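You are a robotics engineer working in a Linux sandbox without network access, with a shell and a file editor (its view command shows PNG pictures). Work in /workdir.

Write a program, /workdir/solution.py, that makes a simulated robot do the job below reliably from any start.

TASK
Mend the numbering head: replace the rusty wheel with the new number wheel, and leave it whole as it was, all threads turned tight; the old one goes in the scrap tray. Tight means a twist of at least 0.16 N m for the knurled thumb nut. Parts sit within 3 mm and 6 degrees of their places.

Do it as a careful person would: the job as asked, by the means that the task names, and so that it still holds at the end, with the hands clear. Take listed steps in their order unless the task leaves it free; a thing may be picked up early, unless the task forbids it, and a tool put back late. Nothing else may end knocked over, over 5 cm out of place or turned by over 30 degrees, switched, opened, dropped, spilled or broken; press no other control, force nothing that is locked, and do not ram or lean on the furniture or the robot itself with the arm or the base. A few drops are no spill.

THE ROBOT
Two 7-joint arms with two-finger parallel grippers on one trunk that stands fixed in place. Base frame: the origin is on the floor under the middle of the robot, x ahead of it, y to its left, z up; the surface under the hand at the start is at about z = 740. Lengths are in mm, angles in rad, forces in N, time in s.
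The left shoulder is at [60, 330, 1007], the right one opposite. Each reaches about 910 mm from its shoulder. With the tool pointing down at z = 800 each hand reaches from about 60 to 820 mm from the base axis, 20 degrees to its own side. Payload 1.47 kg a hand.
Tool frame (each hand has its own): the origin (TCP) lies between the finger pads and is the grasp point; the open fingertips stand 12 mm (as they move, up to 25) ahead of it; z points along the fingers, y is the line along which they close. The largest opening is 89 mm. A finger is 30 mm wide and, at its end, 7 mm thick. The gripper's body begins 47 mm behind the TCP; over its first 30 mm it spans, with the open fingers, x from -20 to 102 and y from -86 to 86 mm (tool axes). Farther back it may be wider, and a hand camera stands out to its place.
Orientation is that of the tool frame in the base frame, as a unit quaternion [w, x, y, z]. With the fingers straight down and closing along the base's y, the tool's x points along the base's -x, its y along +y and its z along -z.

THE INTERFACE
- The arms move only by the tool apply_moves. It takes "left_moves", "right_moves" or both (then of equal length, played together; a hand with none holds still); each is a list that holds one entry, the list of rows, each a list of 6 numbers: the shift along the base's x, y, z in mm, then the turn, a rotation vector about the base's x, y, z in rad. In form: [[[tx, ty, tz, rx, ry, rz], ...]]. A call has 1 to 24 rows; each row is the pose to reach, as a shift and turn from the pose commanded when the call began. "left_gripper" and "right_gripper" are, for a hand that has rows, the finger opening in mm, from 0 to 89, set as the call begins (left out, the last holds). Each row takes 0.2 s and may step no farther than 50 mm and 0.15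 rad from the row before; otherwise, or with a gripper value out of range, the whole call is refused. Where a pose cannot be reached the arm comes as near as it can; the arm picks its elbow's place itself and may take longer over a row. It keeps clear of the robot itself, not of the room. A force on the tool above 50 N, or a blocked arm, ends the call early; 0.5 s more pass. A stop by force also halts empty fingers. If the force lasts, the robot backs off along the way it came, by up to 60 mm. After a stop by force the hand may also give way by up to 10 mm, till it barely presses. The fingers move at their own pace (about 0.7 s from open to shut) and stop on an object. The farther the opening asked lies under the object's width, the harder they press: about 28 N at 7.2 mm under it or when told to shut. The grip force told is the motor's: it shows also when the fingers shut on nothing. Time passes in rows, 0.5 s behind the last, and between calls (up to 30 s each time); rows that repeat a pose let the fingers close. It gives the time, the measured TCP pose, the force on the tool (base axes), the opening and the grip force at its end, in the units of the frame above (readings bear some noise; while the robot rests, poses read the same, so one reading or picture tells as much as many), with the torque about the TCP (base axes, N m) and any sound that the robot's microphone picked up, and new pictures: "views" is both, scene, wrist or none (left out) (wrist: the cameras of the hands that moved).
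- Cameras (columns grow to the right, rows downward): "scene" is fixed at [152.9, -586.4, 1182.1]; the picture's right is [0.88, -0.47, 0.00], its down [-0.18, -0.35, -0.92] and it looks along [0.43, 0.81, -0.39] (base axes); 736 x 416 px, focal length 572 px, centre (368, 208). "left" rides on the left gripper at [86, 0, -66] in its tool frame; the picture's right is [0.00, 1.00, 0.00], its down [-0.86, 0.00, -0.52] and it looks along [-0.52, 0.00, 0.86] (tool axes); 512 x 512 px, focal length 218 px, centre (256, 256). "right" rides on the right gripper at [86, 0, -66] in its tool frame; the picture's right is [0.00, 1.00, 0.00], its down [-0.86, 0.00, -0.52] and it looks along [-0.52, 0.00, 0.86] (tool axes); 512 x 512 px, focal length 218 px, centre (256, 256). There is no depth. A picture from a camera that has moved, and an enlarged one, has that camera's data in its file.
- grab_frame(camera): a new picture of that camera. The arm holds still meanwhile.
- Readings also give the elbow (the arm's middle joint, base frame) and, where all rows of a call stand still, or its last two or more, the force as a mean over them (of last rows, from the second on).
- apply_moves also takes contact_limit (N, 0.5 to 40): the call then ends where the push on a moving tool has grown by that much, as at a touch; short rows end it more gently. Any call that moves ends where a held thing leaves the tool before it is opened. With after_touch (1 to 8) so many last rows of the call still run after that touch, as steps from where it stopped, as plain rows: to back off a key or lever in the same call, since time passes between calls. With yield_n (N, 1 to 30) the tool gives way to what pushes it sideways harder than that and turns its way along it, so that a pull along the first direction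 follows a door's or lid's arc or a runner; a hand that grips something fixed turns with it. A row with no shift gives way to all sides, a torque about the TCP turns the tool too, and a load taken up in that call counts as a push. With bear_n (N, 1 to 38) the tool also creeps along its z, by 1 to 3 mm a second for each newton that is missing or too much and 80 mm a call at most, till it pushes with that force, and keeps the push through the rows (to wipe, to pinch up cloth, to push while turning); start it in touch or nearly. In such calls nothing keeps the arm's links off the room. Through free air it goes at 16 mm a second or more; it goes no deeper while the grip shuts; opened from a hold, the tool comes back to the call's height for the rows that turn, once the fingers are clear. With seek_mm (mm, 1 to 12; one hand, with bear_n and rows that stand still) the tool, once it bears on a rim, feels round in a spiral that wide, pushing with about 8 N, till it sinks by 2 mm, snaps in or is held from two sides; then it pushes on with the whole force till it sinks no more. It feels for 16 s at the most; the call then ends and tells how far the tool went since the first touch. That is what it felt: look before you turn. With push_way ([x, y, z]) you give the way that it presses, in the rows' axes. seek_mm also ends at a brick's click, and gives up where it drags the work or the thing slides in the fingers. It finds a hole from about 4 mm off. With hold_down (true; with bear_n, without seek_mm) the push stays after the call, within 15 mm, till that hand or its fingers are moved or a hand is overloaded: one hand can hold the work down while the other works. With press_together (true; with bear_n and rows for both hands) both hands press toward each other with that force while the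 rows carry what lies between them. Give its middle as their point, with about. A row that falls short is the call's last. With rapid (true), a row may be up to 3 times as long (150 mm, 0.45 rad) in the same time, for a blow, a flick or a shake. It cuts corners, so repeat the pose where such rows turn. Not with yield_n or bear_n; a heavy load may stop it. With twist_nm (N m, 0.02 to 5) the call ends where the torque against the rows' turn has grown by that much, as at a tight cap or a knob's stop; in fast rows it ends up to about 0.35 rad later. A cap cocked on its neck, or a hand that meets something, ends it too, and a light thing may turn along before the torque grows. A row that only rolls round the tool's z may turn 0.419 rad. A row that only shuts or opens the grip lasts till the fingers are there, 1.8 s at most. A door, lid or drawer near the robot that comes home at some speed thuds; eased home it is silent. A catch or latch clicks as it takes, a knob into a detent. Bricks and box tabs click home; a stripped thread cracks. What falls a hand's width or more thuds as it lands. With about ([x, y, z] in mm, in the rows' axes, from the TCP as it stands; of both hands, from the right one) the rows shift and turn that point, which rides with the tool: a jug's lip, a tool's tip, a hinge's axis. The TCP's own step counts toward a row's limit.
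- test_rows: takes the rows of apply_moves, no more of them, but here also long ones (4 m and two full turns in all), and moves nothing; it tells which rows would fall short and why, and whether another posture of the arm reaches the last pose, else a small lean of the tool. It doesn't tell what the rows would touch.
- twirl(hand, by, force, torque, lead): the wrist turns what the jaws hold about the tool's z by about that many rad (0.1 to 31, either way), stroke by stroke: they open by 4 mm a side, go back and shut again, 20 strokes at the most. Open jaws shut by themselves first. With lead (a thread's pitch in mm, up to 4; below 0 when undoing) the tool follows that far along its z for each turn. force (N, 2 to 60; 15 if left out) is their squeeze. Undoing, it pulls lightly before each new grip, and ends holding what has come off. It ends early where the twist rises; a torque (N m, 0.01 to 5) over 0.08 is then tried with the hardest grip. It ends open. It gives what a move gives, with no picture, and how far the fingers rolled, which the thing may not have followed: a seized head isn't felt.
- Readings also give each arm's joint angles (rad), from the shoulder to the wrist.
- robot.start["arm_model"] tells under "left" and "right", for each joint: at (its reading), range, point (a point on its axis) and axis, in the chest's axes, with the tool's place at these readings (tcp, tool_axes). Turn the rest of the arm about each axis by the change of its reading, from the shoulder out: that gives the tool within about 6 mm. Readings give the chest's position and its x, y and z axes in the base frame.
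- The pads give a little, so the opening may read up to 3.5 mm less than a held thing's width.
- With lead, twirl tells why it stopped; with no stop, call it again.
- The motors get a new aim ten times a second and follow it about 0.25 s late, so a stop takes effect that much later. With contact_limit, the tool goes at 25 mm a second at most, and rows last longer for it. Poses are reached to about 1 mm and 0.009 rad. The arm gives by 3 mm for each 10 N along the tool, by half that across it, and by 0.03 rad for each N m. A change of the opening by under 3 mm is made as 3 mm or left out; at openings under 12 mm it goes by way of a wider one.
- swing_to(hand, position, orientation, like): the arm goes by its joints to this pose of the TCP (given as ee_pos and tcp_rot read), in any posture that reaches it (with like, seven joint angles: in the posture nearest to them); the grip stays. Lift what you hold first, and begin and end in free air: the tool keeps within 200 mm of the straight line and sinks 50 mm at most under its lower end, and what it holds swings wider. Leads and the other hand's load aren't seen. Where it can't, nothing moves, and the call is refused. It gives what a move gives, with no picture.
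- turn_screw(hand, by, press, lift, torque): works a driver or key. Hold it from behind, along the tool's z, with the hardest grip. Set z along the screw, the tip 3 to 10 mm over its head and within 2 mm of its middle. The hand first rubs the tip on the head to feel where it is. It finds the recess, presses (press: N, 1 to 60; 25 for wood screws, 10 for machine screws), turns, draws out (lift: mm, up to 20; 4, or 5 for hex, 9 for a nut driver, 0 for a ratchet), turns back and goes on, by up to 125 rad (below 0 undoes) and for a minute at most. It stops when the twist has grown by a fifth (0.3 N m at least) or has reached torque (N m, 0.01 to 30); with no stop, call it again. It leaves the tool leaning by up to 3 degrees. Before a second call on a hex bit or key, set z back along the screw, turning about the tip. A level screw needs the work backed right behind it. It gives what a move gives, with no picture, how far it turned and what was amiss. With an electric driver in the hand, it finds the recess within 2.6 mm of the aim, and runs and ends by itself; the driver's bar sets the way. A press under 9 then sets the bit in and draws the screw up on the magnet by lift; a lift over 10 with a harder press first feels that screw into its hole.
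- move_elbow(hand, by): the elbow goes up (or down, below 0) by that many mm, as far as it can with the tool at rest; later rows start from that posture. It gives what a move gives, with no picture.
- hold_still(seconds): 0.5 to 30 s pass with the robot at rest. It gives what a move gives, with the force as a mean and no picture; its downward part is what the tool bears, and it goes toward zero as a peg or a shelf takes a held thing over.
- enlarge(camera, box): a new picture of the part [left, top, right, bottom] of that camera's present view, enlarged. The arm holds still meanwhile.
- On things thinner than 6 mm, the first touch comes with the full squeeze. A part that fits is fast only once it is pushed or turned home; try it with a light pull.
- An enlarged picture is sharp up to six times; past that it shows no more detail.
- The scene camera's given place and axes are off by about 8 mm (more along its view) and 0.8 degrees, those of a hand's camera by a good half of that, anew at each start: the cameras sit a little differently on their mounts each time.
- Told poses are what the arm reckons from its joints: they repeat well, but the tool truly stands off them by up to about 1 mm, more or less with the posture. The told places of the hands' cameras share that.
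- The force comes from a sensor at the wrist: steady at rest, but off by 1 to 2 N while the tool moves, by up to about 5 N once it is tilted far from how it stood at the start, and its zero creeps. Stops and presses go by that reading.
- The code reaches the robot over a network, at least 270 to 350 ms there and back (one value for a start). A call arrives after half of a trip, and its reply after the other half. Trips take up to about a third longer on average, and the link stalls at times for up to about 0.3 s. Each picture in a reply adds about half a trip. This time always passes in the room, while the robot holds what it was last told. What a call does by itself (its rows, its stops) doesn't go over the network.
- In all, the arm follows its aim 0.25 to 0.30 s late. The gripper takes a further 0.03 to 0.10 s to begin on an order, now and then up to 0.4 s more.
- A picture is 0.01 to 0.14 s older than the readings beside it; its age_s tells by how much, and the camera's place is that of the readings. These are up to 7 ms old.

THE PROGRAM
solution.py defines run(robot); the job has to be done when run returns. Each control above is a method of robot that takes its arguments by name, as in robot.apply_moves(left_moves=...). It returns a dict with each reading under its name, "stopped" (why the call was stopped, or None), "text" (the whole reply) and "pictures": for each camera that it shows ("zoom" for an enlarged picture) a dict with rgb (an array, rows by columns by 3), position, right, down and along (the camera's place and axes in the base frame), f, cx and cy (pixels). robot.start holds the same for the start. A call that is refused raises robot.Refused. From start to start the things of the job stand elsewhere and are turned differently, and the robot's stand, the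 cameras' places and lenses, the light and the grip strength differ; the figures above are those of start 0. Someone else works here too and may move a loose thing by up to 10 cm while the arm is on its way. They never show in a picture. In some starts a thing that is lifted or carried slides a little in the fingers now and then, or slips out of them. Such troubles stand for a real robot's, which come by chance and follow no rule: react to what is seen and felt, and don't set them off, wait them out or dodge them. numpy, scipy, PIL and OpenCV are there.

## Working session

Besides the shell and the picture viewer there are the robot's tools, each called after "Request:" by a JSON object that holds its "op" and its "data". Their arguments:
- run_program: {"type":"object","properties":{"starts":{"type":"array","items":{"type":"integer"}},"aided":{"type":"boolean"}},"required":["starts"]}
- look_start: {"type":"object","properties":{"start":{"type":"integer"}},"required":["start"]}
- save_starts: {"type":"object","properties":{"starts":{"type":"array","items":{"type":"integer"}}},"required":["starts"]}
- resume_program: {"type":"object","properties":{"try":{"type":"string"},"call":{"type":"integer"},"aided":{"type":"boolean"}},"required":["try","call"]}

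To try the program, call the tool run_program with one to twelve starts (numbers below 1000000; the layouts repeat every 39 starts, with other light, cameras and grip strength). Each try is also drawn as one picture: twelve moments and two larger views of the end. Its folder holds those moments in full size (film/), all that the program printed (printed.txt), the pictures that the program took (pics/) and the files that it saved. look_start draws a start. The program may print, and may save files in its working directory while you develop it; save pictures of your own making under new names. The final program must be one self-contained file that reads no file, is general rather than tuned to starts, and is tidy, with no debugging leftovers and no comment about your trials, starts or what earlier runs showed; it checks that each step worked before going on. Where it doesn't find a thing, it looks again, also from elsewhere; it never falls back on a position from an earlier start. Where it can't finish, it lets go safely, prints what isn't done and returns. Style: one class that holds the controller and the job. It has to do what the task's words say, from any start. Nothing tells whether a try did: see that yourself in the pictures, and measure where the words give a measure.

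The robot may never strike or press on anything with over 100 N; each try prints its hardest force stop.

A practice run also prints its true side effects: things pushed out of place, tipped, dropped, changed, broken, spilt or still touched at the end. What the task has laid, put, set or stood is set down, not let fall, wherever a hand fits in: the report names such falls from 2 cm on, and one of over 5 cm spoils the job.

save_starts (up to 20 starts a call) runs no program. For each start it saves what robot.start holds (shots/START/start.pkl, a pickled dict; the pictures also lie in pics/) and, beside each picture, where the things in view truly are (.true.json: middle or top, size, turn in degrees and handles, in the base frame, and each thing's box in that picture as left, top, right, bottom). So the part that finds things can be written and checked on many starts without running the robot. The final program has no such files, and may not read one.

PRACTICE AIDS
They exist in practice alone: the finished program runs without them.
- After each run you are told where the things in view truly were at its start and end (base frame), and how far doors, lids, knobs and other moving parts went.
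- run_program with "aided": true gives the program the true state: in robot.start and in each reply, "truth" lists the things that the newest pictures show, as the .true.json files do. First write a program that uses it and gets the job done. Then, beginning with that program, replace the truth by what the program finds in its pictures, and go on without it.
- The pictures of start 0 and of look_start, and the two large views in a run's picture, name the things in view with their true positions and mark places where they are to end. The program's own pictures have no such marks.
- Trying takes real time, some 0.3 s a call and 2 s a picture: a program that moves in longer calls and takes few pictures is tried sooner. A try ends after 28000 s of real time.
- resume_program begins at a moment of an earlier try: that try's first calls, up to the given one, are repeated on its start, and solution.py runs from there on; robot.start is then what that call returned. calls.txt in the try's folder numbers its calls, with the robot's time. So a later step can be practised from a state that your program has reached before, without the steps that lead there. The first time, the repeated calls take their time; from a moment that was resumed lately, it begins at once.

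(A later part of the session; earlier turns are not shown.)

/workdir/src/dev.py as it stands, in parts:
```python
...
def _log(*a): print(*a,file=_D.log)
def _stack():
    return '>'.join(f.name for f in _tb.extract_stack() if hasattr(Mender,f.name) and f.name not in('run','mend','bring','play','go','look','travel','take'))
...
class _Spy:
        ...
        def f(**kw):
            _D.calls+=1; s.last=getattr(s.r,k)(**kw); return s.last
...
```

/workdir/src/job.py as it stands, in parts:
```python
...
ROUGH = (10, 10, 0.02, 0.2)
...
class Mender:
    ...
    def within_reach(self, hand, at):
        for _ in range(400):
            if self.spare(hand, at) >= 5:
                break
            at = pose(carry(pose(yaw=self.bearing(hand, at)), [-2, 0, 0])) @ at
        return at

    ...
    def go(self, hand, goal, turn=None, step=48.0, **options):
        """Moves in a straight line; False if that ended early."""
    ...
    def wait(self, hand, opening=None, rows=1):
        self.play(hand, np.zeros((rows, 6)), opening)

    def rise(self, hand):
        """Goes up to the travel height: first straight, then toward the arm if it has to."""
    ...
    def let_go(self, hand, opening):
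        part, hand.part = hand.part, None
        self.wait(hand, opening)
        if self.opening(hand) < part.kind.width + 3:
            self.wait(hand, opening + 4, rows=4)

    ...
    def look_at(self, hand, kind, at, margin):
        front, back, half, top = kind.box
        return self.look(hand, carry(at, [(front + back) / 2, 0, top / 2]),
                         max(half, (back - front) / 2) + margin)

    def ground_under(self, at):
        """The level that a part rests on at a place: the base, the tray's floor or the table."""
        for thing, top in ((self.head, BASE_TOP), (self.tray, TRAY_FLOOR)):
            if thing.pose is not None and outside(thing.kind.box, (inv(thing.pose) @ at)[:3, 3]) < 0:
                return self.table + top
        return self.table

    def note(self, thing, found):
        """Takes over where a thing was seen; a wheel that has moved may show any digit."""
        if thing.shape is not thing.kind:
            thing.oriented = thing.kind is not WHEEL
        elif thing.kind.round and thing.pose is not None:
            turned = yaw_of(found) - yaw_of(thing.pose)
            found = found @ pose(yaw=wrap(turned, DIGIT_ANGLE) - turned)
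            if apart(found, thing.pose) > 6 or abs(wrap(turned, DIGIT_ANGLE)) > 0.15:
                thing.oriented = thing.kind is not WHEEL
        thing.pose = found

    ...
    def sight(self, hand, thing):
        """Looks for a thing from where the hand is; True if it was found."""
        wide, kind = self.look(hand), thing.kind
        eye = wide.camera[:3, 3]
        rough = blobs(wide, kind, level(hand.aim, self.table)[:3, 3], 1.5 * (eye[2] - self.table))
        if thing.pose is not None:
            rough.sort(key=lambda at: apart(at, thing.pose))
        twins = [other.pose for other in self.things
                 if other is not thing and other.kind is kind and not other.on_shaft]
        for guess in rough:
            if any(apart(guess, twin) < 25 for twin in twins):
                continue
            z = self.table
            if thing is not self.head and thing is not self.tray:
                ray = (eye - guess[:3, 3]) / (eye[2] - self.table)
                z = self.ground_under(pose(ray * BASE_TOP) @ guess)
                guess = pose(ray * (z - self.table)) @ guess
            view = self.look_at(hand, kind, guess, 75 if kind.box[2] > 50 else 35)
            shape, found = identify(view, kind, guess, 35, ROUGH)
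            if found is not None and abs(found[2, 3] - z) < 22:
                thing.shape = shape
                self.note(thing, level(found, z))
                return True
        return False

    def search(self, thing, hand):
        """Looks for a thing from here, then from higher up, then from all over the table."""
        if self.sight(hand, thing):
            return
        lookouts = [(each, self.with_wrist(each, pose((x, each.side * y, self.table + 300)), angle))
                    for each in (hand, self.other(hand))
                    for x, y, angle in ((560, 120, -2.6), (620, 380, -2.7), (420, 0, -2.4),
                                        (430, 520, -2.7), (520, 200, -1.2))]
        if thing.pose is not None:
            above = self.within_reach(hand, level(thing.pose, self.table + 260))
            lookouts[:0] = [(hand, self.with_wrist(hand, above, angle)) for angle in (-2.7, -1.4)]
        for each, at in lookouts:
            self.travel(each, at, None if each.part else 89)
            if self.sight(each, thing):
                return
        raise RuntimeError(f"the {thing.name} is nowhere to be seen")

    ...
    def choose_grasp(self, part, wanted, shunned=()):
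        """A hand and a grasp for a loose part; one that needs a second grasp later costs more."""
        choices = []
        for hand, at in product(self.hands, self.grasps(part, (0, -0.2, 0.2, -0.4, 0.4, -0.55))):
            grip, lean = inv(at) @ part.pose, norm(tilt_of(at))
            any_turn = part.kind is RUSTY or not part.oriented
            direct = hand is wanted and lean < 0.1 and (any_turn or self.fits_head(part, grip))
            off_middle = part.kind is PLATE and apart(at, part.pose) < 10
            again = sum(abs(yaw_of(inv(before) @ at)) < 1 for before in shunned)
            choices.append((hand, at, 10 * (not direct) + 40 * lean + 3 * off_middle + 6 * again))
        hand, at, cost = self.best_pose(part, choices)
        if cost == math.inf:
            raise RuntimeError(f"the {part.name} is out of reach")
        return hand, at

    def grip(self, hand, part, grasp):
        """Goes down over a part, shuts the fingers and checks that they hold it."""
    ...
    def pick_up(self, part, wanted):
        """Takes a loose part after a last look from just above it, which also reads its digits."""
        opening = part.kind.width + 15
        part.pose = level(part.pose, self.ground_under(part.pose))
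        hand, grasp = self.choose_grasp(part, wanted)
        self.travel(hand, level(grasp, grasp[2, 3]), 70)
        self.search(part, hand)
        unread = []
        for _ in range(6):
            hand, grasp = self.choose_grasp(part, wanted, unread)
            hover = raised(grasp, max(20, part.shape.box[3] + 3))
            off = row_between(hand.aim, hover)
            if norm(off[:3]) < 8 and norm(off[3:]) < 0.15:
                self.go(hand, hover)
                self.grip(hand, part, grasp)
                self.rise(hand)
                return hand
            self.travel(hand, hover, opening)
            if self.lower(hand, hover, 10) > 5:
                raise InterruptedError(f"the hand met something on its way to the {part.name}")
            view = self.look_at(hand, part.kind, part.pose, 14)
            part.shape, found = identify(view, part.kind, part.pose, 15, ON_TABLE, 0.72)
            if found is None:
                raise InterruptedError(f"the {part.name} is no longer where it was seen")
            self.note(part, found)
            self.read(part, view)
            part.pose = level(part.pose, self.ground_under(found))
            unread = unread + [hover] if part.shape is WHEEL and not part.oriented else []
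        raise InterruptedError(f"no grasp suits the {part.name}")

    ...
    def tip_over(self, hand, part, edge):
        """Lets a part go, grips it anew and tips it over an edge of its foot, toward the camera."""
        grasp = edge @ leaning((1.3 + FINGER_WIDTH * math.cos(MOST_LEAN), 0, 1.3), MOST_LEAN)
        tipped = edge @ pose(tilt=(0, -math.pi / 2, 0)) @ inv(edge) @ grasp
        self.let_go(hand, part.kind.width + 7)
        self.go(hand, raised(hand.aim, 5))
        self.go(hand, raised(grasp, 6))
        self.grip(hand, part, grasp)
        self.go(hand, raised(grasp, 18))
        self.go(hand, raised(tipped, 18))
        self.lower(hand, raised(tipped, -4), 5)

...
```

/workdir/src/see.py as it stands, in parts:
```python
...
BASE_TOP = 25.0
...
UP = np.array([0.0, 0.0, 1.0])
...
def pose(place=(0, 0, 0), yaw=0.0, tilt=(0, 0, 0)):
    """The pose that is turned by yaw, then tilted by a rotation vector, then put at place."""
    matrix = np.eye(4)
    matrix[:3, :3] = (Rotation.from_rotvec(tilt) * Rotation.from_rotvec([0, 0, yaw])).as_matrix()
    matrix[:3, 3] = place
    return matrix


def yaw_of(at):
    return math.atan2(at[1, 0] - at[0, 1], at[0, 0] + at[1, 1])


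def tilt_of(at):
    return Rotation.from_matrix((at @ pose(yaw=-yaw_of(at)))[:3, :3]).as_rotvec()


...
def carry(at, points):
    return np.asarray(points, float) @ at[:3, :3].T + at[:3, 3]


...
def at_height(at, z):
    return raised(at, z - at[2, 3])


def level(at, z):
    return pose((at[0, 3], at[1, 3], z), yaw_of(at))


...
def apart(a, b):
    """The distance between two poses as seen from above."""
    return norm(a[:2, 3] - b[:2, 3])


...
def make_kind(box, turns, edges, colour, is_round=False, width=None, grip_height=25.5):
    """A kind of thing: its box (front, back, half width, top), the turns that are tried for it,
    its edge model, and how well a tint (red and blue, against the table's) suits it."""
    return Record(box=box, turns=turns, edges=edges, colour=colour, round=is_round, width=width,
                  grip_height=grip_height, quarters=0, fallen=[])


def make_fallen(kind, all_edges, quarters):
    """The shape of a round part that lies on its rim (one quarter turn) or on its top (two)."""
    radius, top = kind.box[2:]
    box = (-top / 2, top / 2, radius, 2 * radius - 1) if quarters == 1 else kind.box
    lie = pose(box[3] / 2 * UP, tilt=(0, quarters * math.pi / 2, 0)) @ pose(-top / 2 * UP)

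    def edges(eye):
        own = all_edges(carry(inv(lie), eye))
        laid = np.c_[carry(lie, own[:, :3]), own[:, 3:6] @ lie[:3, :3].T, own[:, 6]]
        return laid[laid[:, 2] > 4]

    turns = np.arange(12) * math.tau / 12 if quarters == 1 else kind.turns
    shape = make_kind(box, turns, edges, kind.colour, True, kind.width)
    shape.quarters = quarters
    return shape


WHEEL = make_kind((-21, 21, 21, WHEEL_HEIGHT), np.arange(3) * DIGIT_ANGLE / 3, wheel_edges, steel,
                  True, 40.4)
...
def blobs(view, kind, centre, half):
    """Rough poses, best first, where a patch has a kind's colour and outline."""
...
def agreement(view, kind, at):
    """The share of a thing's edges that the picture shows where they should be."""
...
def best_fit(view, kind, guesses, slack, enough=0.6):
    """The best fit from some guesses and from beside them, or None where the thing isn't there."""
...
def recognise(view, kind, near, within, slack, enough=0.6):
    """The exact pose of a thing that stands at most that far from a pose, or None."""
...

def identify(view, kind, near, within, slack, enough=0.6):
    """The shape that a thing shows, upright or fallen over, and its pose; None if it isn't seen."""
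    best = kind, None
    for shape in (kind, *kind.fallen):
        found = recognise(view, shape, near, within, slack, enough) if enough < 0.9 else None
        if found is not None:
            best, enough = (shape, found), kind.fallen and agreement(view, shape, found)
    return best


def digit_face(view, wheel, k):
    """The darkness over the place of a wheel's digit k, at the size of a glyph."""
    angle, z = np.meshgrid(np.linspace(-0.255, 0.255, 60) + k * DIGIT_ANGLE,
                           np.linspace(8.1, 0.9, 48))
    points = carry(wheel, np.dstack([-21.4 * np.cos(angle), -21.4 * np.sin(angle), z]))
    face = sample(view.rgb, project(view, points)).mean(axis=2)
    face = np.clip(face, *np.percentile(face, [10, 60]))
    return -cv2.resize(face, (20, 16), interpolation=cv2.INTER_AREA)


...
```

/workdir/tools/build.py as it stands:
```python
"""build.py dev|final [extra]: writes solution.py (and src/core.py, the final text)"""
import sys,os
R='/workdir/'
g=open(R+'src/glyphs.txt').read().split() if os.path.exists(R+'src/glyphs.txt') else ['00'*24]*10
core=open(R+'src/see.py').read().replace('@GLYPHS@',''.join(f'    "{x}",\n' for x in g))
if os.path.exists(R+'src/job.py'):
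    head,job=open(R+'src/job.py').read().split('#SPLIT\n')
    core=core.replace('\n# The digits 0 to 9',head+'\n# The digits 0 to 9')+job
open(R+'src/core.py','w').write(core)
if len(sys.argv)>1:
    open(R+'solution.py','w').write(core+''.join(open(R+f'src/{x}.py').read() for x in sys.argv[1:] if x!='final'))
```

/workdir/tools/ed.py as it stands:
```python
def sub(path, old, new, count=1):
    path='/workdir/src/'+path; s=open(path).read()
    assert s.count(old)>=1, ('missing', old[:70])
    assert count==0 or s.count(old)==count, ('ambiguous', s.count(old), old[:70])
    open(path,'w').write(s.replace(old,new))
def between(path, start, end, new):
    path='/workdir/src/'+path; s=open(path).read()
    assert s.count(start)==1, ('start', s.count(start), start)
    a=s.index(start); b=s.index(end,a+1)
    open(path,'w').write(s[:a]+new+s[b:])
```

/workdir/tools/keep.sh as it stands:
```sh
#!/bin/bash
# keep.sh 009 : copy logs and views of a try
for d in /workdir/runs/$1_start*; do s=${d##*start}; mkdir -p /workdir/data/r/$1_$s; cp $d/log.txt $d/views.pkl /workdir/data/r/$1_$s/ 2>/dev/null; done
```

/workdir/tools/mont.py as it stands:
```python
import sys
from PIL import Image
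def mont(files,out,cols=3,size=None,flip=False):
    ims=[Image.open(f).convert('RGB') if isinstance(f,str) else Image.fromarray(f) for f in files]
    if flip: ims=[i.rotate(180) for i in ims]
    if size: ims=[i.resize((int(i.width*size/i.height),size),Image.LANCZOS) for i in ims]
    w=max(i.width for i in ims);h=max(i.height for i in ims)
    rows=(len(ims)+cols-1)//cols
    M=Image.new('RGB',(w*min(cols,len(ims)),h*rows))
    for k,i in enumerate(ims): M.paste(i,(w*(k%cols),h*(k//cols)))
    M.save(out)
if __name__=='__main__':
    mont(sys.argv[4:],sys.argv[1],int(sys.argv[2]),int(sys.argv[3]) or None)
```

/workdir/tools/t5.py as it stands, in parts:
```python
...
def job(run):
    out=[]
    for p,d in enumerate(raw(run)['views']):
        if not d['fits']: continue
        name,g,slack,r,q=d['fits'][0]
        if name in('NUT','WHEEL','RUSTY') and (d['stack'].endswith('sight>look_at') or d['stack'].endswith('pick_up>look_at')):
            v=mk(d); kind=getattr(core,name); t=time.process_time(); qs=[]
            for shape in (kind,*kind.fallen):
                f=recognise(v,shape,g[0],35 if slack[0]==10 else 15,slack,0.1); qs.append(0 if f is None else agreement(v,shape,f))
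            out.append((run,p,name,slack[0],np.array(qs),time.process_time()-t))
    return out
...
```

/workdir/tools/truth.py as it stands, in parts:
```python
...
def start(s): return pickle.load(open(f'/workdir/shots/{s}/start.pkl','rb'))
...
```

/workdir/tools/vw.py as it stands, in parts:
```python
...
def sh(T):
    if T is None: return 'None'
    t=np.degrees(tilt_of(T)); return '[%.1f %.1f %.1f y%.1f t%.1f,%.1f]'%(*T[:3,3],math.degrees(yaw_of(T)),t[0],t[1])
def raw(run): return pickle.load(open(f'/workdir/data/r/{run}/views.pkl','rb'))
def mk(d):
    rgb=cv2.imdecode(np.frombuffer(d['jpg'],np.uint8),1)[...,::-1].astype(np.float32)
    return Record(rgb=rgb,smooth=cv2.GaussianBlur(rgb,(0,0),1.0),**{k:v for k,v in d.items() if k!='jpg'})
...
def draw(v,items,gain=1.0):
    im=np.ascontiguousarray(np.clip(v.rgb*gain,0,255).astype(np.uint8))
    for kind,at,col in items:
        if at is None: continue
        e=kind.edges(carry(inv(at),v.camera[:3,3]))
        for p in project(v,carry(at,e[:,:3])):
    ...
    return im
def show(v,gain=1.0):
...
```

View /workdir/view/a1.png

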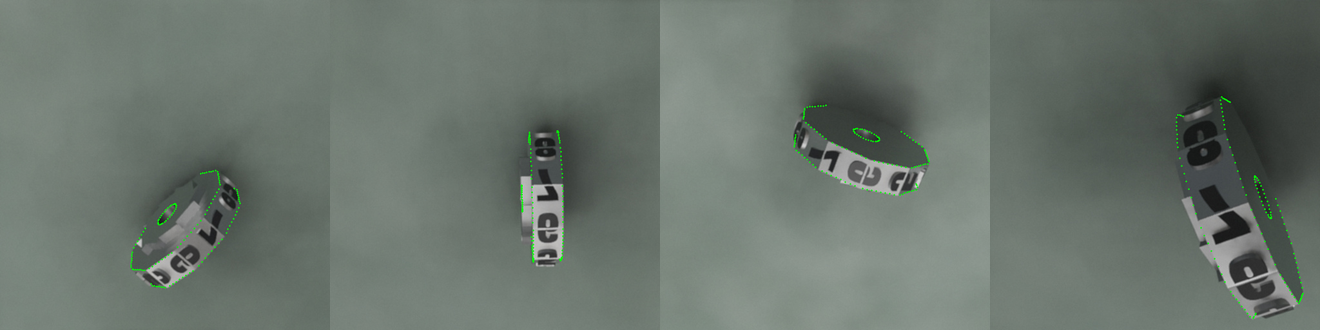

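```bash
cd /workdir && python3 - <<'E'
import sys; sys.path.insert(0,'tools')
from ed import *
S='see.py'; J='job.py'
sub(S,"shape = make_kind(box, turns, edges, kind.colour, True, kind.width)","shape = make_kind(box, turns, edges, kind.colour, quarters == 2, kind.width)")
between(S,'def identify(','def digit_face(','''def identify(view, kind, near, within, slack, enough=0.6):
    """The shape that a thing shows, upright or fallen over, and its pose; None if it isn't seen."""
    shown, best = kind, recognise(view, kind, near, within, slack, enough)
    for shape in kind.fallen:
        to_beat = 0.68 if best is None else agreement(view, shown, best)
        found = recognise(view, shape, near, within, slack, to_beat) if to_beat < 0.88 else None
        if found is not None:
            eye = carry(inv(found), view.camera[:3, 3])
            if not (shape.quarters == 1 and abs(eye[0]) < 0.25 * norm(eye)):
                shown, best = shape, found
    return shown, best


''')
sub(J,'''    def note(self, thing, found):''','''    def settled(self, at):
        """A part's pose as seen, made level on the ground unless it lies on something else."""
        flat = level(at, self.ground_under(at))
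        return flat if abs(at[2, 3] - flat[2, 3]) < 4 and norm(tilt_of(at)) < 0.1 else at

    def note(self, thing, found):''')
between(J,'''            z = self.table
            if thing is not self.head''','    def search(','''            if kind.width:
                ray = (eye - guess[:3, 3]) / (eye[2] - self.table)
                z = self.ground_under(pose(ray * BASE_TOP) @ guess)
                guess = pose(ray * (z - self.table)) @ guess
            view = self.look_at(hand, kind, guess, 35 if kind.width else 75)
            shape, found = identify(view, kind, guess, 35, ROUGH)
            if found is not None and abs(found[2, 3] - guess[2, 3]) < 28:
                thing.shape = shape
                self.note(thing, self.settled(found) if kind.width else level(found, self.table))
                return True
        return False

''')
sub(J,"            part.pose = level(part.pose, self.ground_under(found))\n","            part.pose = self.settled(part.pose)\n")
sub(J,"            choices.append((hand, at, 10 * (not direct) + 40 * lean + 3 * off_middle + 6 * again))\n",
"""            choices.append((hand, at, 10 * (not direct) + 40 * (lean + abs(grip[1, 2]))
                            + 3 * off_middle + 6 * again))
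""")
sub(J,"self.let_go(hand, part.kind.width + 7)","self.let_go(hand, 1.45 * part.kind.width)")
E
cat > src/exp2.py <<'E'

class Exp(Dev):
    """drops held parts at random"""
    def __init__(s,r):
        super().__init__(r); s.rng=np.random.default_rng(int(abs(r.start['left_ee_pos'][0]*1000+r.start['pictures']['left']['rgb'].sum()))); s.drops=0; s.per={}
    def cross(s,hand,goal,opening=None):
        part=hand.part
        if part and s.drops<5 and s.per.get(part.name,0)<2 and 'withdraw' not in _stack() and 'stand_up' not in _stack() and s.rng.random()<0.45:
            s.drops+=1; s.per[part.name]=s.per.get(part.name,0)+1; s.rise(hand)
            a,b=hand.aim,s.within_reach(hand,at_height(goal,hand.aim[2,3])); u=s.rng.random(); t=s.rng.uniform(-.6,.6,2)
            da,db=apart(a,s.head.pose),apart(b,s.head.pose)
            if min(da,db)<30 and s.rng.random()<0.6:
                u=s.rng.uniform(3,50)/max(apart(a,b),50); u=u if da<db else 1-u; t*=0.15
            at=pose(a[:3,3]+u*(b[:3,3]-a[:3,3]),yaw_of(a))
            if apart(at,s.head.pose)<170: t*=0.4
            s.go(hand,at); s.go(hand,pose(at[:3,3],yaw_of(a),(*t,0)))
            hand.part=None; s.wait(hand,part.kind.width+15); part.on_shaft=apart(part.pose,s.head.pose)<40; s.go(hand,at)
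            tr=s.robot.grab_frame(camera='scene').get('truth',[])
            _log('== DROP',part.name,'%.0f'%apart(at,s.head.pose),[(t['name'][:5],t['centre'],t['tilt']) for t in tr if 'centre' in t and t['name'][:3]==part.name.replace('thumb','knurl')[:3] and (t['centre'][2]<775 or t['tilt']>3 or norm(t['centre'][:2]-s.head.pose[:2,3])>17)])
            raise InterruptedError('D-'+part.name[:3])
        return super().cross(hand,goal,opening)
Dev=Exp
E
python3 tools/build.py dev exp2 && python3 -c "import solution"
```

```text
(no output)
```

Request:
{"op": "run_program", "data": {"starts": [0,1,2,3,4,7,9,11], "aided": true}}

```text
start 0: the program ran to its end; ended at 348 s after 179 calls; force stops 0; side effects: none; picture: runs/019_start0/film.png
truly, at the start (base frame, mm): numbering head stand middle [483.0, 87.0, 796.0], turned -43.0 degrees; number wheel middle [478.0, 81.0, 778.0], turned -43.0 degrees; number wheel middle [478.0, 81.0, 790.0], turned -43.0 degrees; number wheel middle [478.0, 81.0, 802.0], turned -43.0 degrees; new number wheel middle [629.0, -140.0, 746.0], turned 157.0 degrees; number wheel middle [478.0, 81.0, 826.0], turned -43.0 degrees; end plate middle [488.0, 92.0, 836.0], turned -43.0 degrees; knurled thumb nut middle [478.0, 81.0, 849.0], turned -43.0 degrees; rusty wheel middle [478.0, 81.0, 814.0], turned -43.0 degrees; scrap top [618.0, 239.0, 744.0], turned -81.0 degrees; scrap tray middle [618.0, 239.0, 751.0], turned -81.0 degrees
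truly, at the end (base frame, mm): numbering head stand middle [483.0, 87.0, 796.0], turned -43.0 degrees; number wheel middle [478.0, 81.0, 778.0], turned -43.0 degrees; number wheel middle [478.0, 81.0, 790.0], turned -43.0 degrees; number wheel middle [478.0, 81.0, 802.0], turned -43.0 degrees; new number wheel middle [629.0, -140.0, 746.0], turned 157.0 degrees; number wheel middle [478.0, 81.0, 826.0], turned -58.0 degrees; end plate middle [467.0, 140.0, 768.0], turned 122.0 degrees; knurled thumb nut middle [448.0, -68.0, 748.0], turned 3.0 degrees; rusty wheel middle [478.0, 81.0, 814.0], turned -43.0 degrees; scrap top [618.0, 239.0, 744.0], turned -81.0 degrees; scrap tray middle [618.0, 239.0, 751.0], turned -81.0 degrees
Stopped: the hand met something on its way to the end plate. Not done: take the head apart; put the rusty wheel in the scrap tray; fit the new wheel; put the head together and tighten the nut.
170s D-end; 203s the hand met something on its way to th; 221s the hand met something on its way to th; 234s the hand met something on its way to th; 246s the hand met something on its way to th; 258s

start 1: the program ran to its end; ended at 679 s after 342 calls; force stops 0; side effects: nh worn was dropped, not set down; nh nut was dropped, not set down; nh wheel4 was dropped, not set down; picture: runs/019_start1/film.png
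truly, at the start (base frame, mm): numbering head stand middle [594.0, -23.0, 796.0], turned -75.0 degrees; number wheel middle [587.0, -25.0, 778.0], turned -75.0 degrees; number wheel middle [587.0, -25.0, 790.0], turned -75.0 degrees; number wheel middle [587.0, -25.0, 802.0], turned -75.0 degrees; new number wheel middle [546.0, -281.0, 746.0], turned -21.0 degrees; number wheel middle [587.0, -25.0, 826.0], turned -75.0 degrees; end plate middle [601.0, -21.0, 836.0], turned -75.0 degrees; knurled thumb nut middle [587.0, -25.0, 849.0], turned -75.0 degrees; rusty wheel middle [587.0, -25.0, 814.0], turned -75.0 degrees; scrap top [737.0, 205.0, 744.0], turned -102.0 degrees; scrap tray middle [737.0, 205.0, 751.0], turned -102.0 degrees
truly, at the end (base frame, mm): numbering head stand middle [594.0, -23.0, 796.0], turned -75.0 degrees; number wheel middle [587.0, -25.0, 778.0], turned -75.0 degrees; number wheel middle [587.0, -25.0, 790.0], turned -75.0 degrees; number wheel middle [587.0, -25.0, 802.0], turned -75.0 degrees; new number wheel middle [546.0, -281.0, 746.0], turned -21.0 degrees; number wheel middle [444.0, 37.0, 746.0], turned -78.0 degrees; end plate middle [566.0, 126.0, 744.0], turned -65.0 degrees; knurled thumb nut middle [444.0, -64.0, 748.0], turned 46.0 degrees; rusty wheel middle [748.0, 174.0, 750.0], turned -59.0 degrees; scrap top [745.0, 206.0, 744.0], turned -101.0 degrees
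Stopped: the fingers met something over the rusty wheel. Not done: put the rusty wheel in the scrap tray; fit the new wheel; put the head together and tighten the nut.
159s D-thu; 179s UP2; 300s D-num; 349s D-rus; 367s the rusty wheel is no longer where it w; 404s the rusty wheel is no longer where it w; 433s D-rus; 449s the fingers met something over the rust; 492s

start 2: the program ran to its end; ended at 461 s after 253 calls; force stops 1, the hardest at 50 N; side effects: nh worn was dropped, not set down; picture: runs/019_start2/film.png
truly, at the start (base frame, mm): numbering head stand middle [650.0, -163.0, 796.0], turned -132.0 degrees; number wheel middle [644.0, -158.0, 778.0], turned -132.0 degrees; number wheel middle [644.0, -158.0, 790.0], turned -132.0 degrees; number wheel middle [644.0, -158.0, 802.0], turned -132.0 degrees; new number wheel middle [642.0, -334.0, 746.0], turned 40.0 degrees; number wheel middle [644.0, -158.0, 826.0], turned -132.0 degrees; end plate middle [655.0, -168.0, 836.0], turned -132.0 degrees; knurled thumb nut middle [644.0, -158.0, 849.0], turned -132.0 degrees; rusty wheel middle [644.0, -158.0, 814.0], turned -132.0 degrees; scrap top [627.0, 41.0, 744.0], turned -80.0 degrees; scrap tray middle [627.0, 41.0, 751.0], turned -80.0 degrees
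truly, at the end (base frame, mm): numbering head stand middle [650.0, -163.0, 796.0], turned -132.0 degrees; number wheel middle [644.0, -158.0, 778.0], turned -132.0 degrees; number wheel middle [644.0, -158.0, 790.0], turned -132.0 degrees; number wheel middle [644.0, -158.0, 802.0], turned -132.0 degrees; new number wheel middle [642.0, -334.0, 746.0], turned 40.0 degrees; number wheel middle [484.0, -156.0, 746.0], turned -126.0 degrees; end plate middle [545.0, -275.0, 744.0], turned -143.0 degrees; knurled thumb nut middle [523.0, -67.0, 748.0], turned -46.0 degrees; rusty wheel middle [652.0, 24.0, 750.0], turned -104.0 degrees; scrap top [638.0, 45.0, 744.0], turned -76.0 degrees
Stopped: the fingers met something over the rusty wheel. Not done: put the rusty wheel in the scrap tray; fit the new wheel; put the head together and tighten the nut.
188s the end plate slipped from the fingers; 267s D-rus; 289s the rusty wheel slipped from the finger; 307s the fingers met something over the rust; 324s the fingers met something over the rust; 339s

start 3: the program ran to its end; ended at 865 s after 441 calls; force stops 0; side effects: nh plate was dropped, not set down; nh wheel4 was dropped, not set down; nh nut was dropped, not set down; picture: runs/019_start3/film.png
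truly, at the start (base frame, mm): numbering head stand middle [574.0, -139.0, 796.0], turned -124.0 degrees; number wheel middle [567.0, -135.0, 778.0], turned -124.0 degrees; number wheel middle [567.0, -135.0, 790.0], turned -124.0 degrees; number wheel middle [567.0, -135.0, 802.0], turned -124.0 degrees; new number wheel middle [618.0, -388.0, 746.0], turned -147.0 degrees; number wheel middle [567.0, -135.0, 826.0], turned -124.0 degrees; end plate middle [580.0, -143.0, 836.0], turned -124.0 degrees; knurled thumb nut middle [567.0, -135.0, 849.0], turned -124.0 degrees; rusty wheel middle [567.0, -135.0, 814.0], turned -124.0 degrees; scrap top [635.0, 99.0, 744.0], turned -76.0 degrees; scrap tray middle [635.0, 99.0, 751.0], turned -76.0 degrees
truly, at the end (base frame, mm): numbering head stand middle [574.0, -139.0, 796.0], turned -124.0 degrees; number wheel middle [567.0, -135.0, 778.0], turned -124.0 degrees; number wheel middle [568.0, -135.0, 790.0], turned -124.0 degrees; number wheel middle [568.0, -135.0, 802.0], turned -124.0 degrees; new number wheel middle [568.0, -135.0, 814.0], turned -123.0 degrees; number wheel middle [568.0, -135.0, 826.0], turned -124.0 degrees; end plate middle [580.0, -143.0, 836.0], turned -124.0 degrees; knurled thumb nut middle [525.0, -82.0, 755.0], turned -124.0 degrees; rusty wheel middle [629.0, 96.0, 750.0], turned -57.0 degrees; scrap top [635.0, 99.0, 744.0], turned -76.0 degrees
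Stopped: the fingers met something over the thumb nut. Not done: put the head together and tighten the nut.
318s D-num; 409s D-end; 515s D-thu; 550s the hand met something on its way to th; 570s UP2; 640s D-thu; 686s the fingers met something over the thum; 700s the thumb nut is no longer where it was; 731s

start 4: the program ran to its end; ended at 550 s after 255 calls; force stops 0; side effects: none; picture: runs/019_start4/film.png
truly, at the start (base frame, mm): numbering head stand middle [647.0, 1.0, 796.0], turned -122.0 degrees; number wheel middle [640.0, 5.0, 778.0], turned -122.0 degrees; number wheel middle [640.0, 5.0, 790.0], turned -122.0 degrees; number wheel middle [640.0, 5.0, 802.0], turned -122.0 degrees; new number wheel middle [663.0, -140.0, 746.0], turned -168.0 degrees; number wheel middle [640.0, 5.0, 826.0], turned -122.0 degrees; end plate middle [653.0, -3.0, 836.0], turned -122.0 degrees; knurled thumb nut middle [640.0, 5.0, 849.0], turned -122.0 degrees; rusty wheel middle [640.0, 5.0, 814.0], turned -122.0 degrees; scrap top [628.0, 210.0, 744.0], turned -93.0 degrees; scrap tray middle [628.0, 210.0, 751.0], turned -93.0 degrees
truly, at the end (base frame, mm): numbering head stand middle [647.0, 1.0, 796.0], turned -122.0 degrees; number wheel middle [640.0, 5.0, 778.0], turned -122.0 degrees; number wheel middle [640.0, 5.0, 790.0], turned -122.0 degrees; number wheel middle [640.0, 5.0, 802.0], turned -122.0 degrees; new number wheel middle [663.0, -140.0, 746.0], turned -168.0 degrees; number wheel middle [548.0, -22.0, 758.0], turned -135.0 degrees; end plate middle [579.0, -137.0, 744.0], turned -129.0 degrees; knurled thumb nut middle [493.0, 32.0, 748.0], turned 146.0 degrees; rusty wheel middle [640.0, 5.0, 814.0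], turned -122.0 degrees; scrap top [628.0, 210.0, 744.0], turned -93.0 degrees
Stopped: the number wheel is nowhere to be seen. Not done: take the head apart; put the rusty wheel in the scrap tray; fit the new wheel; put the head together and tighten the nut.
142s D-thu; 206s UP1; 310s D-num

start 7: the program ran to its end; ended at 357 s after 207 calls; force stops 0; side effects: none; picture: runs/019_start7/film.png
truly, at the start (base frame, mm): numbering head stand middle [685.0, 60.0, 796.0], turned -69.0 degrees; number wheel middle [677.0, 57.0, 778.0], turned -69.0 degrees; number wheel middle [677.0, 57.0, 790.0], turned -69.0 degrees; number wheel middle [677.0, 57.0, 802.0], turned -69.0 degrees; new number wheel middle [701.0, -168.0, 746.0], turned 129.0 degrees; number wheel middle [677.0, 57.0, 826.0], turned -69.0 degrees; end plate middle [691.0, 62.0, 836.0], turned -69.0 degrees; knurled thumb nut middle [677.0, 57.0, 849.0], turned -69.0 degrees; rusty wheel middle [677.0, 57.0, 814.0], turned -69.0 degrees; scrap top [663.0, 236.0, 744.0], turned -84.0 degrees; scrap tray middle [663.0, 236.0, 751.0], turned -84.0 degrees
truly, at the end (base frame, mm): numbering head stand middle [685.0, 60.0, 796.0], turned -69.0 degrees; number wheel middle [677.0, 57.0, 778.0], turned -69.0 degrees; number wheel middle [677.0, 57.0, 790.0], turned -69.0 degrees; number wheel middle [677.0, 57.0, 802.0], turned -69.0 degrees; new number wheel middle [701.0, -168.0, 746.0], turned 129.0 degrees; number wheel middle [677.0, 57.0, 826.0], turned -69.0 degrees; end plate middle [618.0, 147.0, 744.0], turned -108.0 degrees; knurled thumb nut middle [531.0, 32.0, 748.0], turned -15.0 degrees; rusty wheel middle [677.0, 57.0, 814.0], turned -69.0 degrees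; scrap top [673.0, 228.0, 744.0], turned -81.0 degrees
Stopped: the fingers met something over the end plate. Not done: take the head apart; put the rusty wheel in the scrap tray; fit the new wheel; put the head together and tighten the nut.
159s D-end; 179s the fingers met something over the end ; 196s the fingers met something over the end ; 212s the fingers met something over the end ; 229s the fingers met something over the end ; 245s

start 9: the program ran to its end; ended at 486 s after 265 calls; force stops 0; side effects: nh worn was dropped, not set down; picture: runs/019_start9/film.png
truly, at the start (base frame, mm): numbering head stand middle [563.0, -16.0, 796.0], turned -68.0 degrees; number wheel middle [556.0, -19.0, 778.0], turned -68.0 degrees; number wheel middle [556.0, -19.0, 790.0], turned -68.0 degrees; number wheel middle [556.0, -19.0, 802.0], turned -68.0 degrees; new number wheel middle [589.0, -269.0, 746.0], turned 57.0 degrees; number wheel middle [556.0, -19.0, 826.0], turned -68.0 degrees; end plate middle [570.0, -13.0, 836.0], turned -68.0 degrees; knurled thumb nut middle [556.0, -19.0, 849.0], turned -68.0 degrees; rusty wheel middle [556.0, -19.0, 814.0], turned -68.0 degrees; scrap top [665.0, 154.0, 744.0], turned -98.0 degrees; scrap tray middle [665.0, 154.0, 751.0], turned -98.0 degrees; numbering head leaflet middle [775.0, -190.0, 873.0], turned -92.0 degrees
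truly, at the end (base frame, mm): numbering head stand middle [563.0, -16.0, 796.0], turned -68.0 degrees; number wheel middle [556.0, -19.0, 778.0], turned -68.0 degrees; number wheel middle [556.0, -19.0, 790.0], turned -68.0 degrees; number wheel middle [556.0, -19.0, 802.0], turned -68.0 degrees; new number wheel middle [589.0, -269.0, 746.0], turned 57.0 degrees; number wheel middle [412.0, -1.0, 746.0], turned -76.0 degrees; end plate middle [507.0, 129.0, 744.0], turned -53.0 degrees; knurled thumb nut middle [423.0, -91.0, 748.0], turned -11.0 degrees; rusty wheel middle [677.0, 133.0, 750.0], turned 46.0 degrees; scrap top [665.0, 154.0, 744.0], turned -98.0 degrees
Stopped: the fingers met something over the rusty wheel. Not done: put the rusty wheel in the scrap tray; fit the new wheel; put the head together and tighten the nut.
175s D-end; 200s D-end; 285s D-rus; 302s the fingers met something over the rust; 320s the fingers met something over the rust; 338s the fingers met something over the rust; 356s the fingers met somet

start 11: the program ran to its end; ended at 1071 s after 543 calls; force stops 0; side effects: nh worn was dropped, not set down; nh plate was dropped, not set down; nh nut was dropped, not set down; picture: runs/019_start11/film.png
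truly, at the start (base frame, mm): numbering head stand middle [612.0, 427.0, 796.0], turned 1.0 degrees; number wheel middle [612.0, 419.0, 778.0], turned 1.0 degrees; number wheel middle [612.0, 419.0, 790.0], turned 1.0 degrees; number wheel middle [612.0, 419.0, 802.0], turned 1.0 degrees; new number wheel middle [560.0, 86.0, 746.0], turned 13.0 degrees; number wheel middle [612.0, 419.0, 826.0], turned 1.0 degrees; end plate middle [612.0, 434.0, 836.0], turned 1.0 degrees; knurled thumb nut middle [612.0, 419.0, 849.0], turned 1.0 degrees; rusty wheel middle [612.0, 419.0, 814.0], turned 1.0 degrees; scrap top [549.0, 636.0, 744.0], turned -76.0 degrees
truly, at the end (base frame, mm): numbering head stand middle [612.0, 427.0, 796.0], turned 1.0 degrees; number wheel middle [612.0, 419.0, 778.0], turned 1.0 degrees; number wheel middle [612.0, 419.0, 790.0], turned 1.0 degrees; number wheel middle [612.0, 419.0, 802.0], turned 1.0 degrees; new number wheel middle [613.0, 419.0, 814.0], turned 0.0 degrees; number wheel middle [612.0, 419.0, 826.0], turned 1.0 degrees; end plate middle [613.0, 434.0, 836.0], turned -179.0 degrees; knurled thumb nut middle [612.0, 419.0, 849.0], turned -160.0 degrees; rusty wheel middle [558.0, 641.0, 750.0], turned 123.0 degrees; scrap top [549.0, 636.0, 744.0], turned -76.0 degrees; scrap tray middle [549.0, 636.0, 751.0], turned -76.0 degrees
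The head is mended and its nut is tight; the rusty wheel is in the scrap tray.
150s D-thu; 180s the thumb nut slipped from the fingers; 199s UP2; 269s D-thu; 295s the thumb nut slipped from the fingers; 314s the thumb nut slipped from the fingers; 334s UP2; 430s D-end; 455s D-en
```

```bash
cd /workdir && tools/keep.sh 019
python3 - <<'E'
import sys,re; sys.path.insert(0,'tools')
from vw import *
ims=[]
for s in (0,1,2,3,7,9):
    R=raw(f'019_{s}')['views']
    p=[i for i,v in enumerate(R) if v['stack'].endswith('sight>look_at') and any(f[3] is not None for f in v['fits'])][-1]
    im=show(mk(R[p]),1.2); cv2.putText(im,f'{s}:{p}',(5,30),0,1,(255,255,0),2); ims.append(im)
R=raw('019_4')['views']; k=0
for p,d in enumerate(R):
    if d['stack'].endswith('pick_up>search>sight>look_at') and d['fits'][0][0]=='WHEEL' and norm(d['fits'][0][1][0][:2,3]-[548,-22])<35:
        print(p,[(f[0],round(f[4],2)) for f in d['fits']]); k+=1
        if k<3: ims.append(draw(mk(d),[],1.2))
mont(ims,'view/a1.png',4,340)
E
```

```text
47 [('WHEEL', np.float64(0.6)), ('WHEEL2', np.float64(0.62)), ('WHEEL1', np.float64(0.31))]
52 [('WHEEL', np.float64(0.4)), ('WHEEL2', np.float64(0.41)), ('WHEEL1', np.float64(0.31))]
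57 [('WHEEL', np.float64(0.31)), ('WHEEL2', np.float64(0.34)), ('WHEEL1', np.float64(0.32))]
62 [('WHEEL', np.float64(0.31)), ('WHEEL2', np.float64(0.32)), ('WHEEL1', np.float64(0.35))]
72 [('WHEEL', np.float64(0.43)), ('WHEEL2', np.float64(0.39)), ('WHEEL1', np.float64(0.46))]
83 [('WHEEL', np.float64(0.27)), ('WHEEL2', np.float64(0.26)), ('WHEEL1', np.float64(0.3))]
88 [('WHEEL', np.float64(0.36)), ('WHEEL2', np.float64(0.37)), ('WHEEL1', np.float64(0.34))]
99 [('WHEEL', np.float64(0.44)), ('WHEEL2', np.float64(0.42)), ('WHEEL1', np.float64(0.41))]
```

View /workdir/view/a1.png

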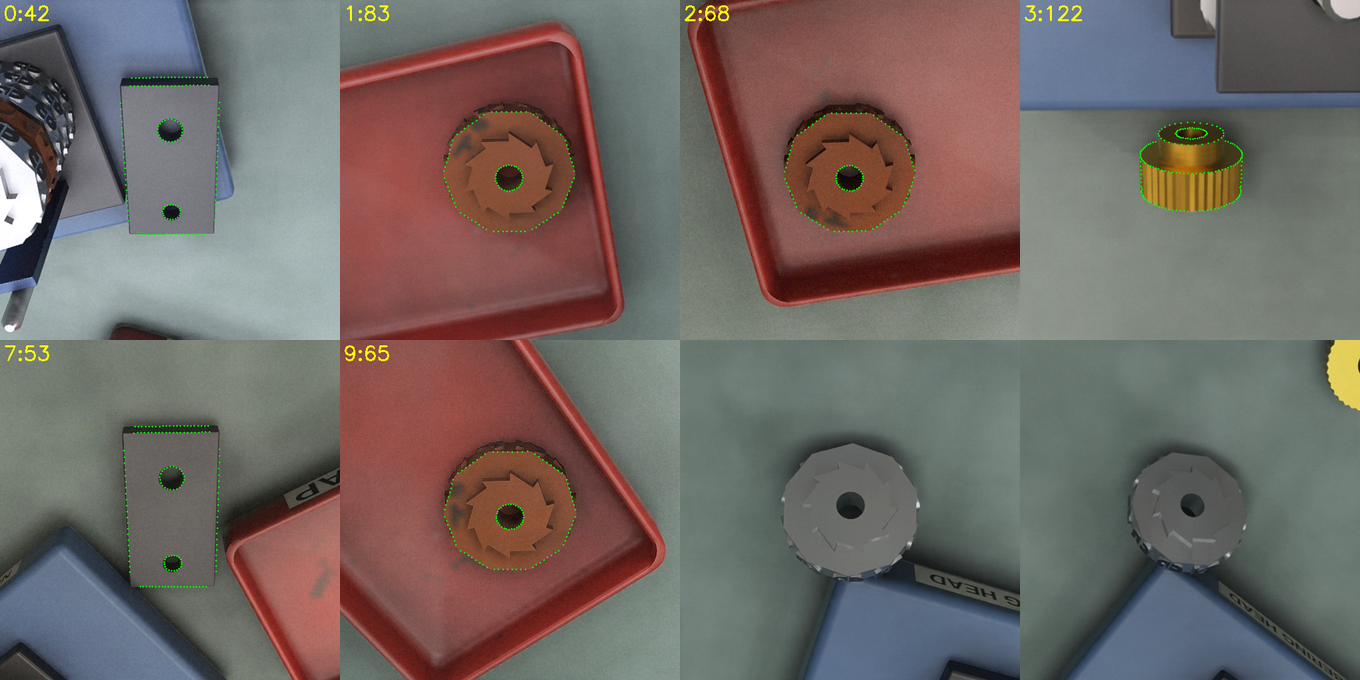

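```bash
cd /workdir && grep -n -B2 " 50 N\|above 50\|force on" data/r/019_2/log.txt | sed -E 's/ +/ /g' | cut -c1-210 | head -6; python3 - <<'E'
import sys,re,time; sys.path.insert(0,'tools')
from vw import *
R=raw('019_4')['views']
print([(t['centre'],t['tilt']) for t in R[47]['truth'] if t['name']=='number wheel' and t['tilt']>5])
for p in (47,52,57,62,72,83,88,99):
    v=mk(R[p]); near=v.fits[0][1][0]; out=[]; t0=time.process_time()
    ray=(v.camera[:3,3]-near[:3,3]); near=pose(ray/ray[2]*(750-near[2,3]))@near
    b=blobs(v,WHEEL,near[:3,3],70); b=[x for x in b if apart(x,near)<35][:1] or [near]
    for shape in (WHEEL,WHEEL.fallen[0]):
        mid=pose(6*UP)
        G=[b[0]@mid@pose(yaw=y,tilt=carry(pose(yaw=k*math.tau/8),[t,0,0]))@inv(mid) for k in range(8) for t in (.35,.75) for y in shape.turns]
        f=best_fit(v,shape,G,(3,5,.2,.2),.1); out.append('%.2f %s'%(agreement(v,shape,f),sh(f@mid)))
    print(p,*out,'%.1fs'%(time.process_time()-t0))
E
```

```text
247- FIT p48 RUSTY q0.96 n6 [644.7 20.4 744.3 y-16.3 t0.0,0.1]
248-181 337s r pick_up [644.6 21.0 790.5 y-106.3 t-0.1,0.1] aim[ 0.1 -0.6 -0.7] F[ 0. -0.1 0.1] M0.01 o55.1 j0.1,-0.70 
249:182 339s r pick_up>grip>lower [645.3 21.0 775.7 y-106.3 t-0.2,0.0] aim[0. 0. 0.] F[-1.5 -0.1 1.8] M-0.01 o54.9 j0.1,-0.70 in row 1 (right hand): the force on the tool passed its limit at 50 N (the readings 
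250-== SETBACK the fingers met something over the rusty wheel
251-== TAKE rusty wheel real 740
252:183 341s r pick_up>cross>cross>rise [645.5 20.6 904.4 y-106.3 t-0.0,0.0] aim[-0.2 0.4 0.6] F[ 0.2 -0.3 -0.5] M0.01 o55.1 j0.1,-0.71 stops so far: 1, the hardest at 50 N
[([548.0, -22.0, 758.0], 41)]
47 0.91 [547.2 -22.8 756.8 y-16.0 t-11.6,-39.2] 0.69 [549.1 -23.3 754.4 y19.9 t-11.9,-39.0] 6.1s
52 0.87 [547.5 -22.7 756.7 y19.8 t-11.7,-39.3] 0.65 [546.1 -22.6 758.9 y20.5 t-9.4,-31.2] 6.0s
57 0.83 [547.1 -22.5 757.2 y20.1 t-11.5,-39.4] 0.59 [548.9 -22.9 755.9 y19.7 t-11.4,-39.8] 6.0s
62 0.87 [547.1 -22.7 757.5 y20.0 t-11.6,-39.6] 0.60 [549.0 -23.3 755.4 y19.9 t-11.6,-39.7] 6.1s
72 0.86 [547.2 -22.3 757.3 y19.6 t-12.0,-38.2] 0.79 [548.3 -22.8 755.9 y-16.8 t-13.9,-38.5] 5.7s
83 0.88 [546.2 -22.1 756.7 y19.8 t-11.5,-38.9] 0.59 [548.2 -22.6 754.6 y19.8 t-11.4,-39.0] 5.5s
88 0.88 [548.0 -22.6 757.0 y20.1 t-11.4,-39.4] 0.62 [550.0 -23.1 754.9 y20.0 t-11.3,-39.4] 5.6s
99 0.84 [547.5 -22.1 757.2 y19.6 t-11.5,-38.3] 0.80 [548.7 -22.8 755.5 y-16.6 t-13.3,-38.1] 6.0s
```

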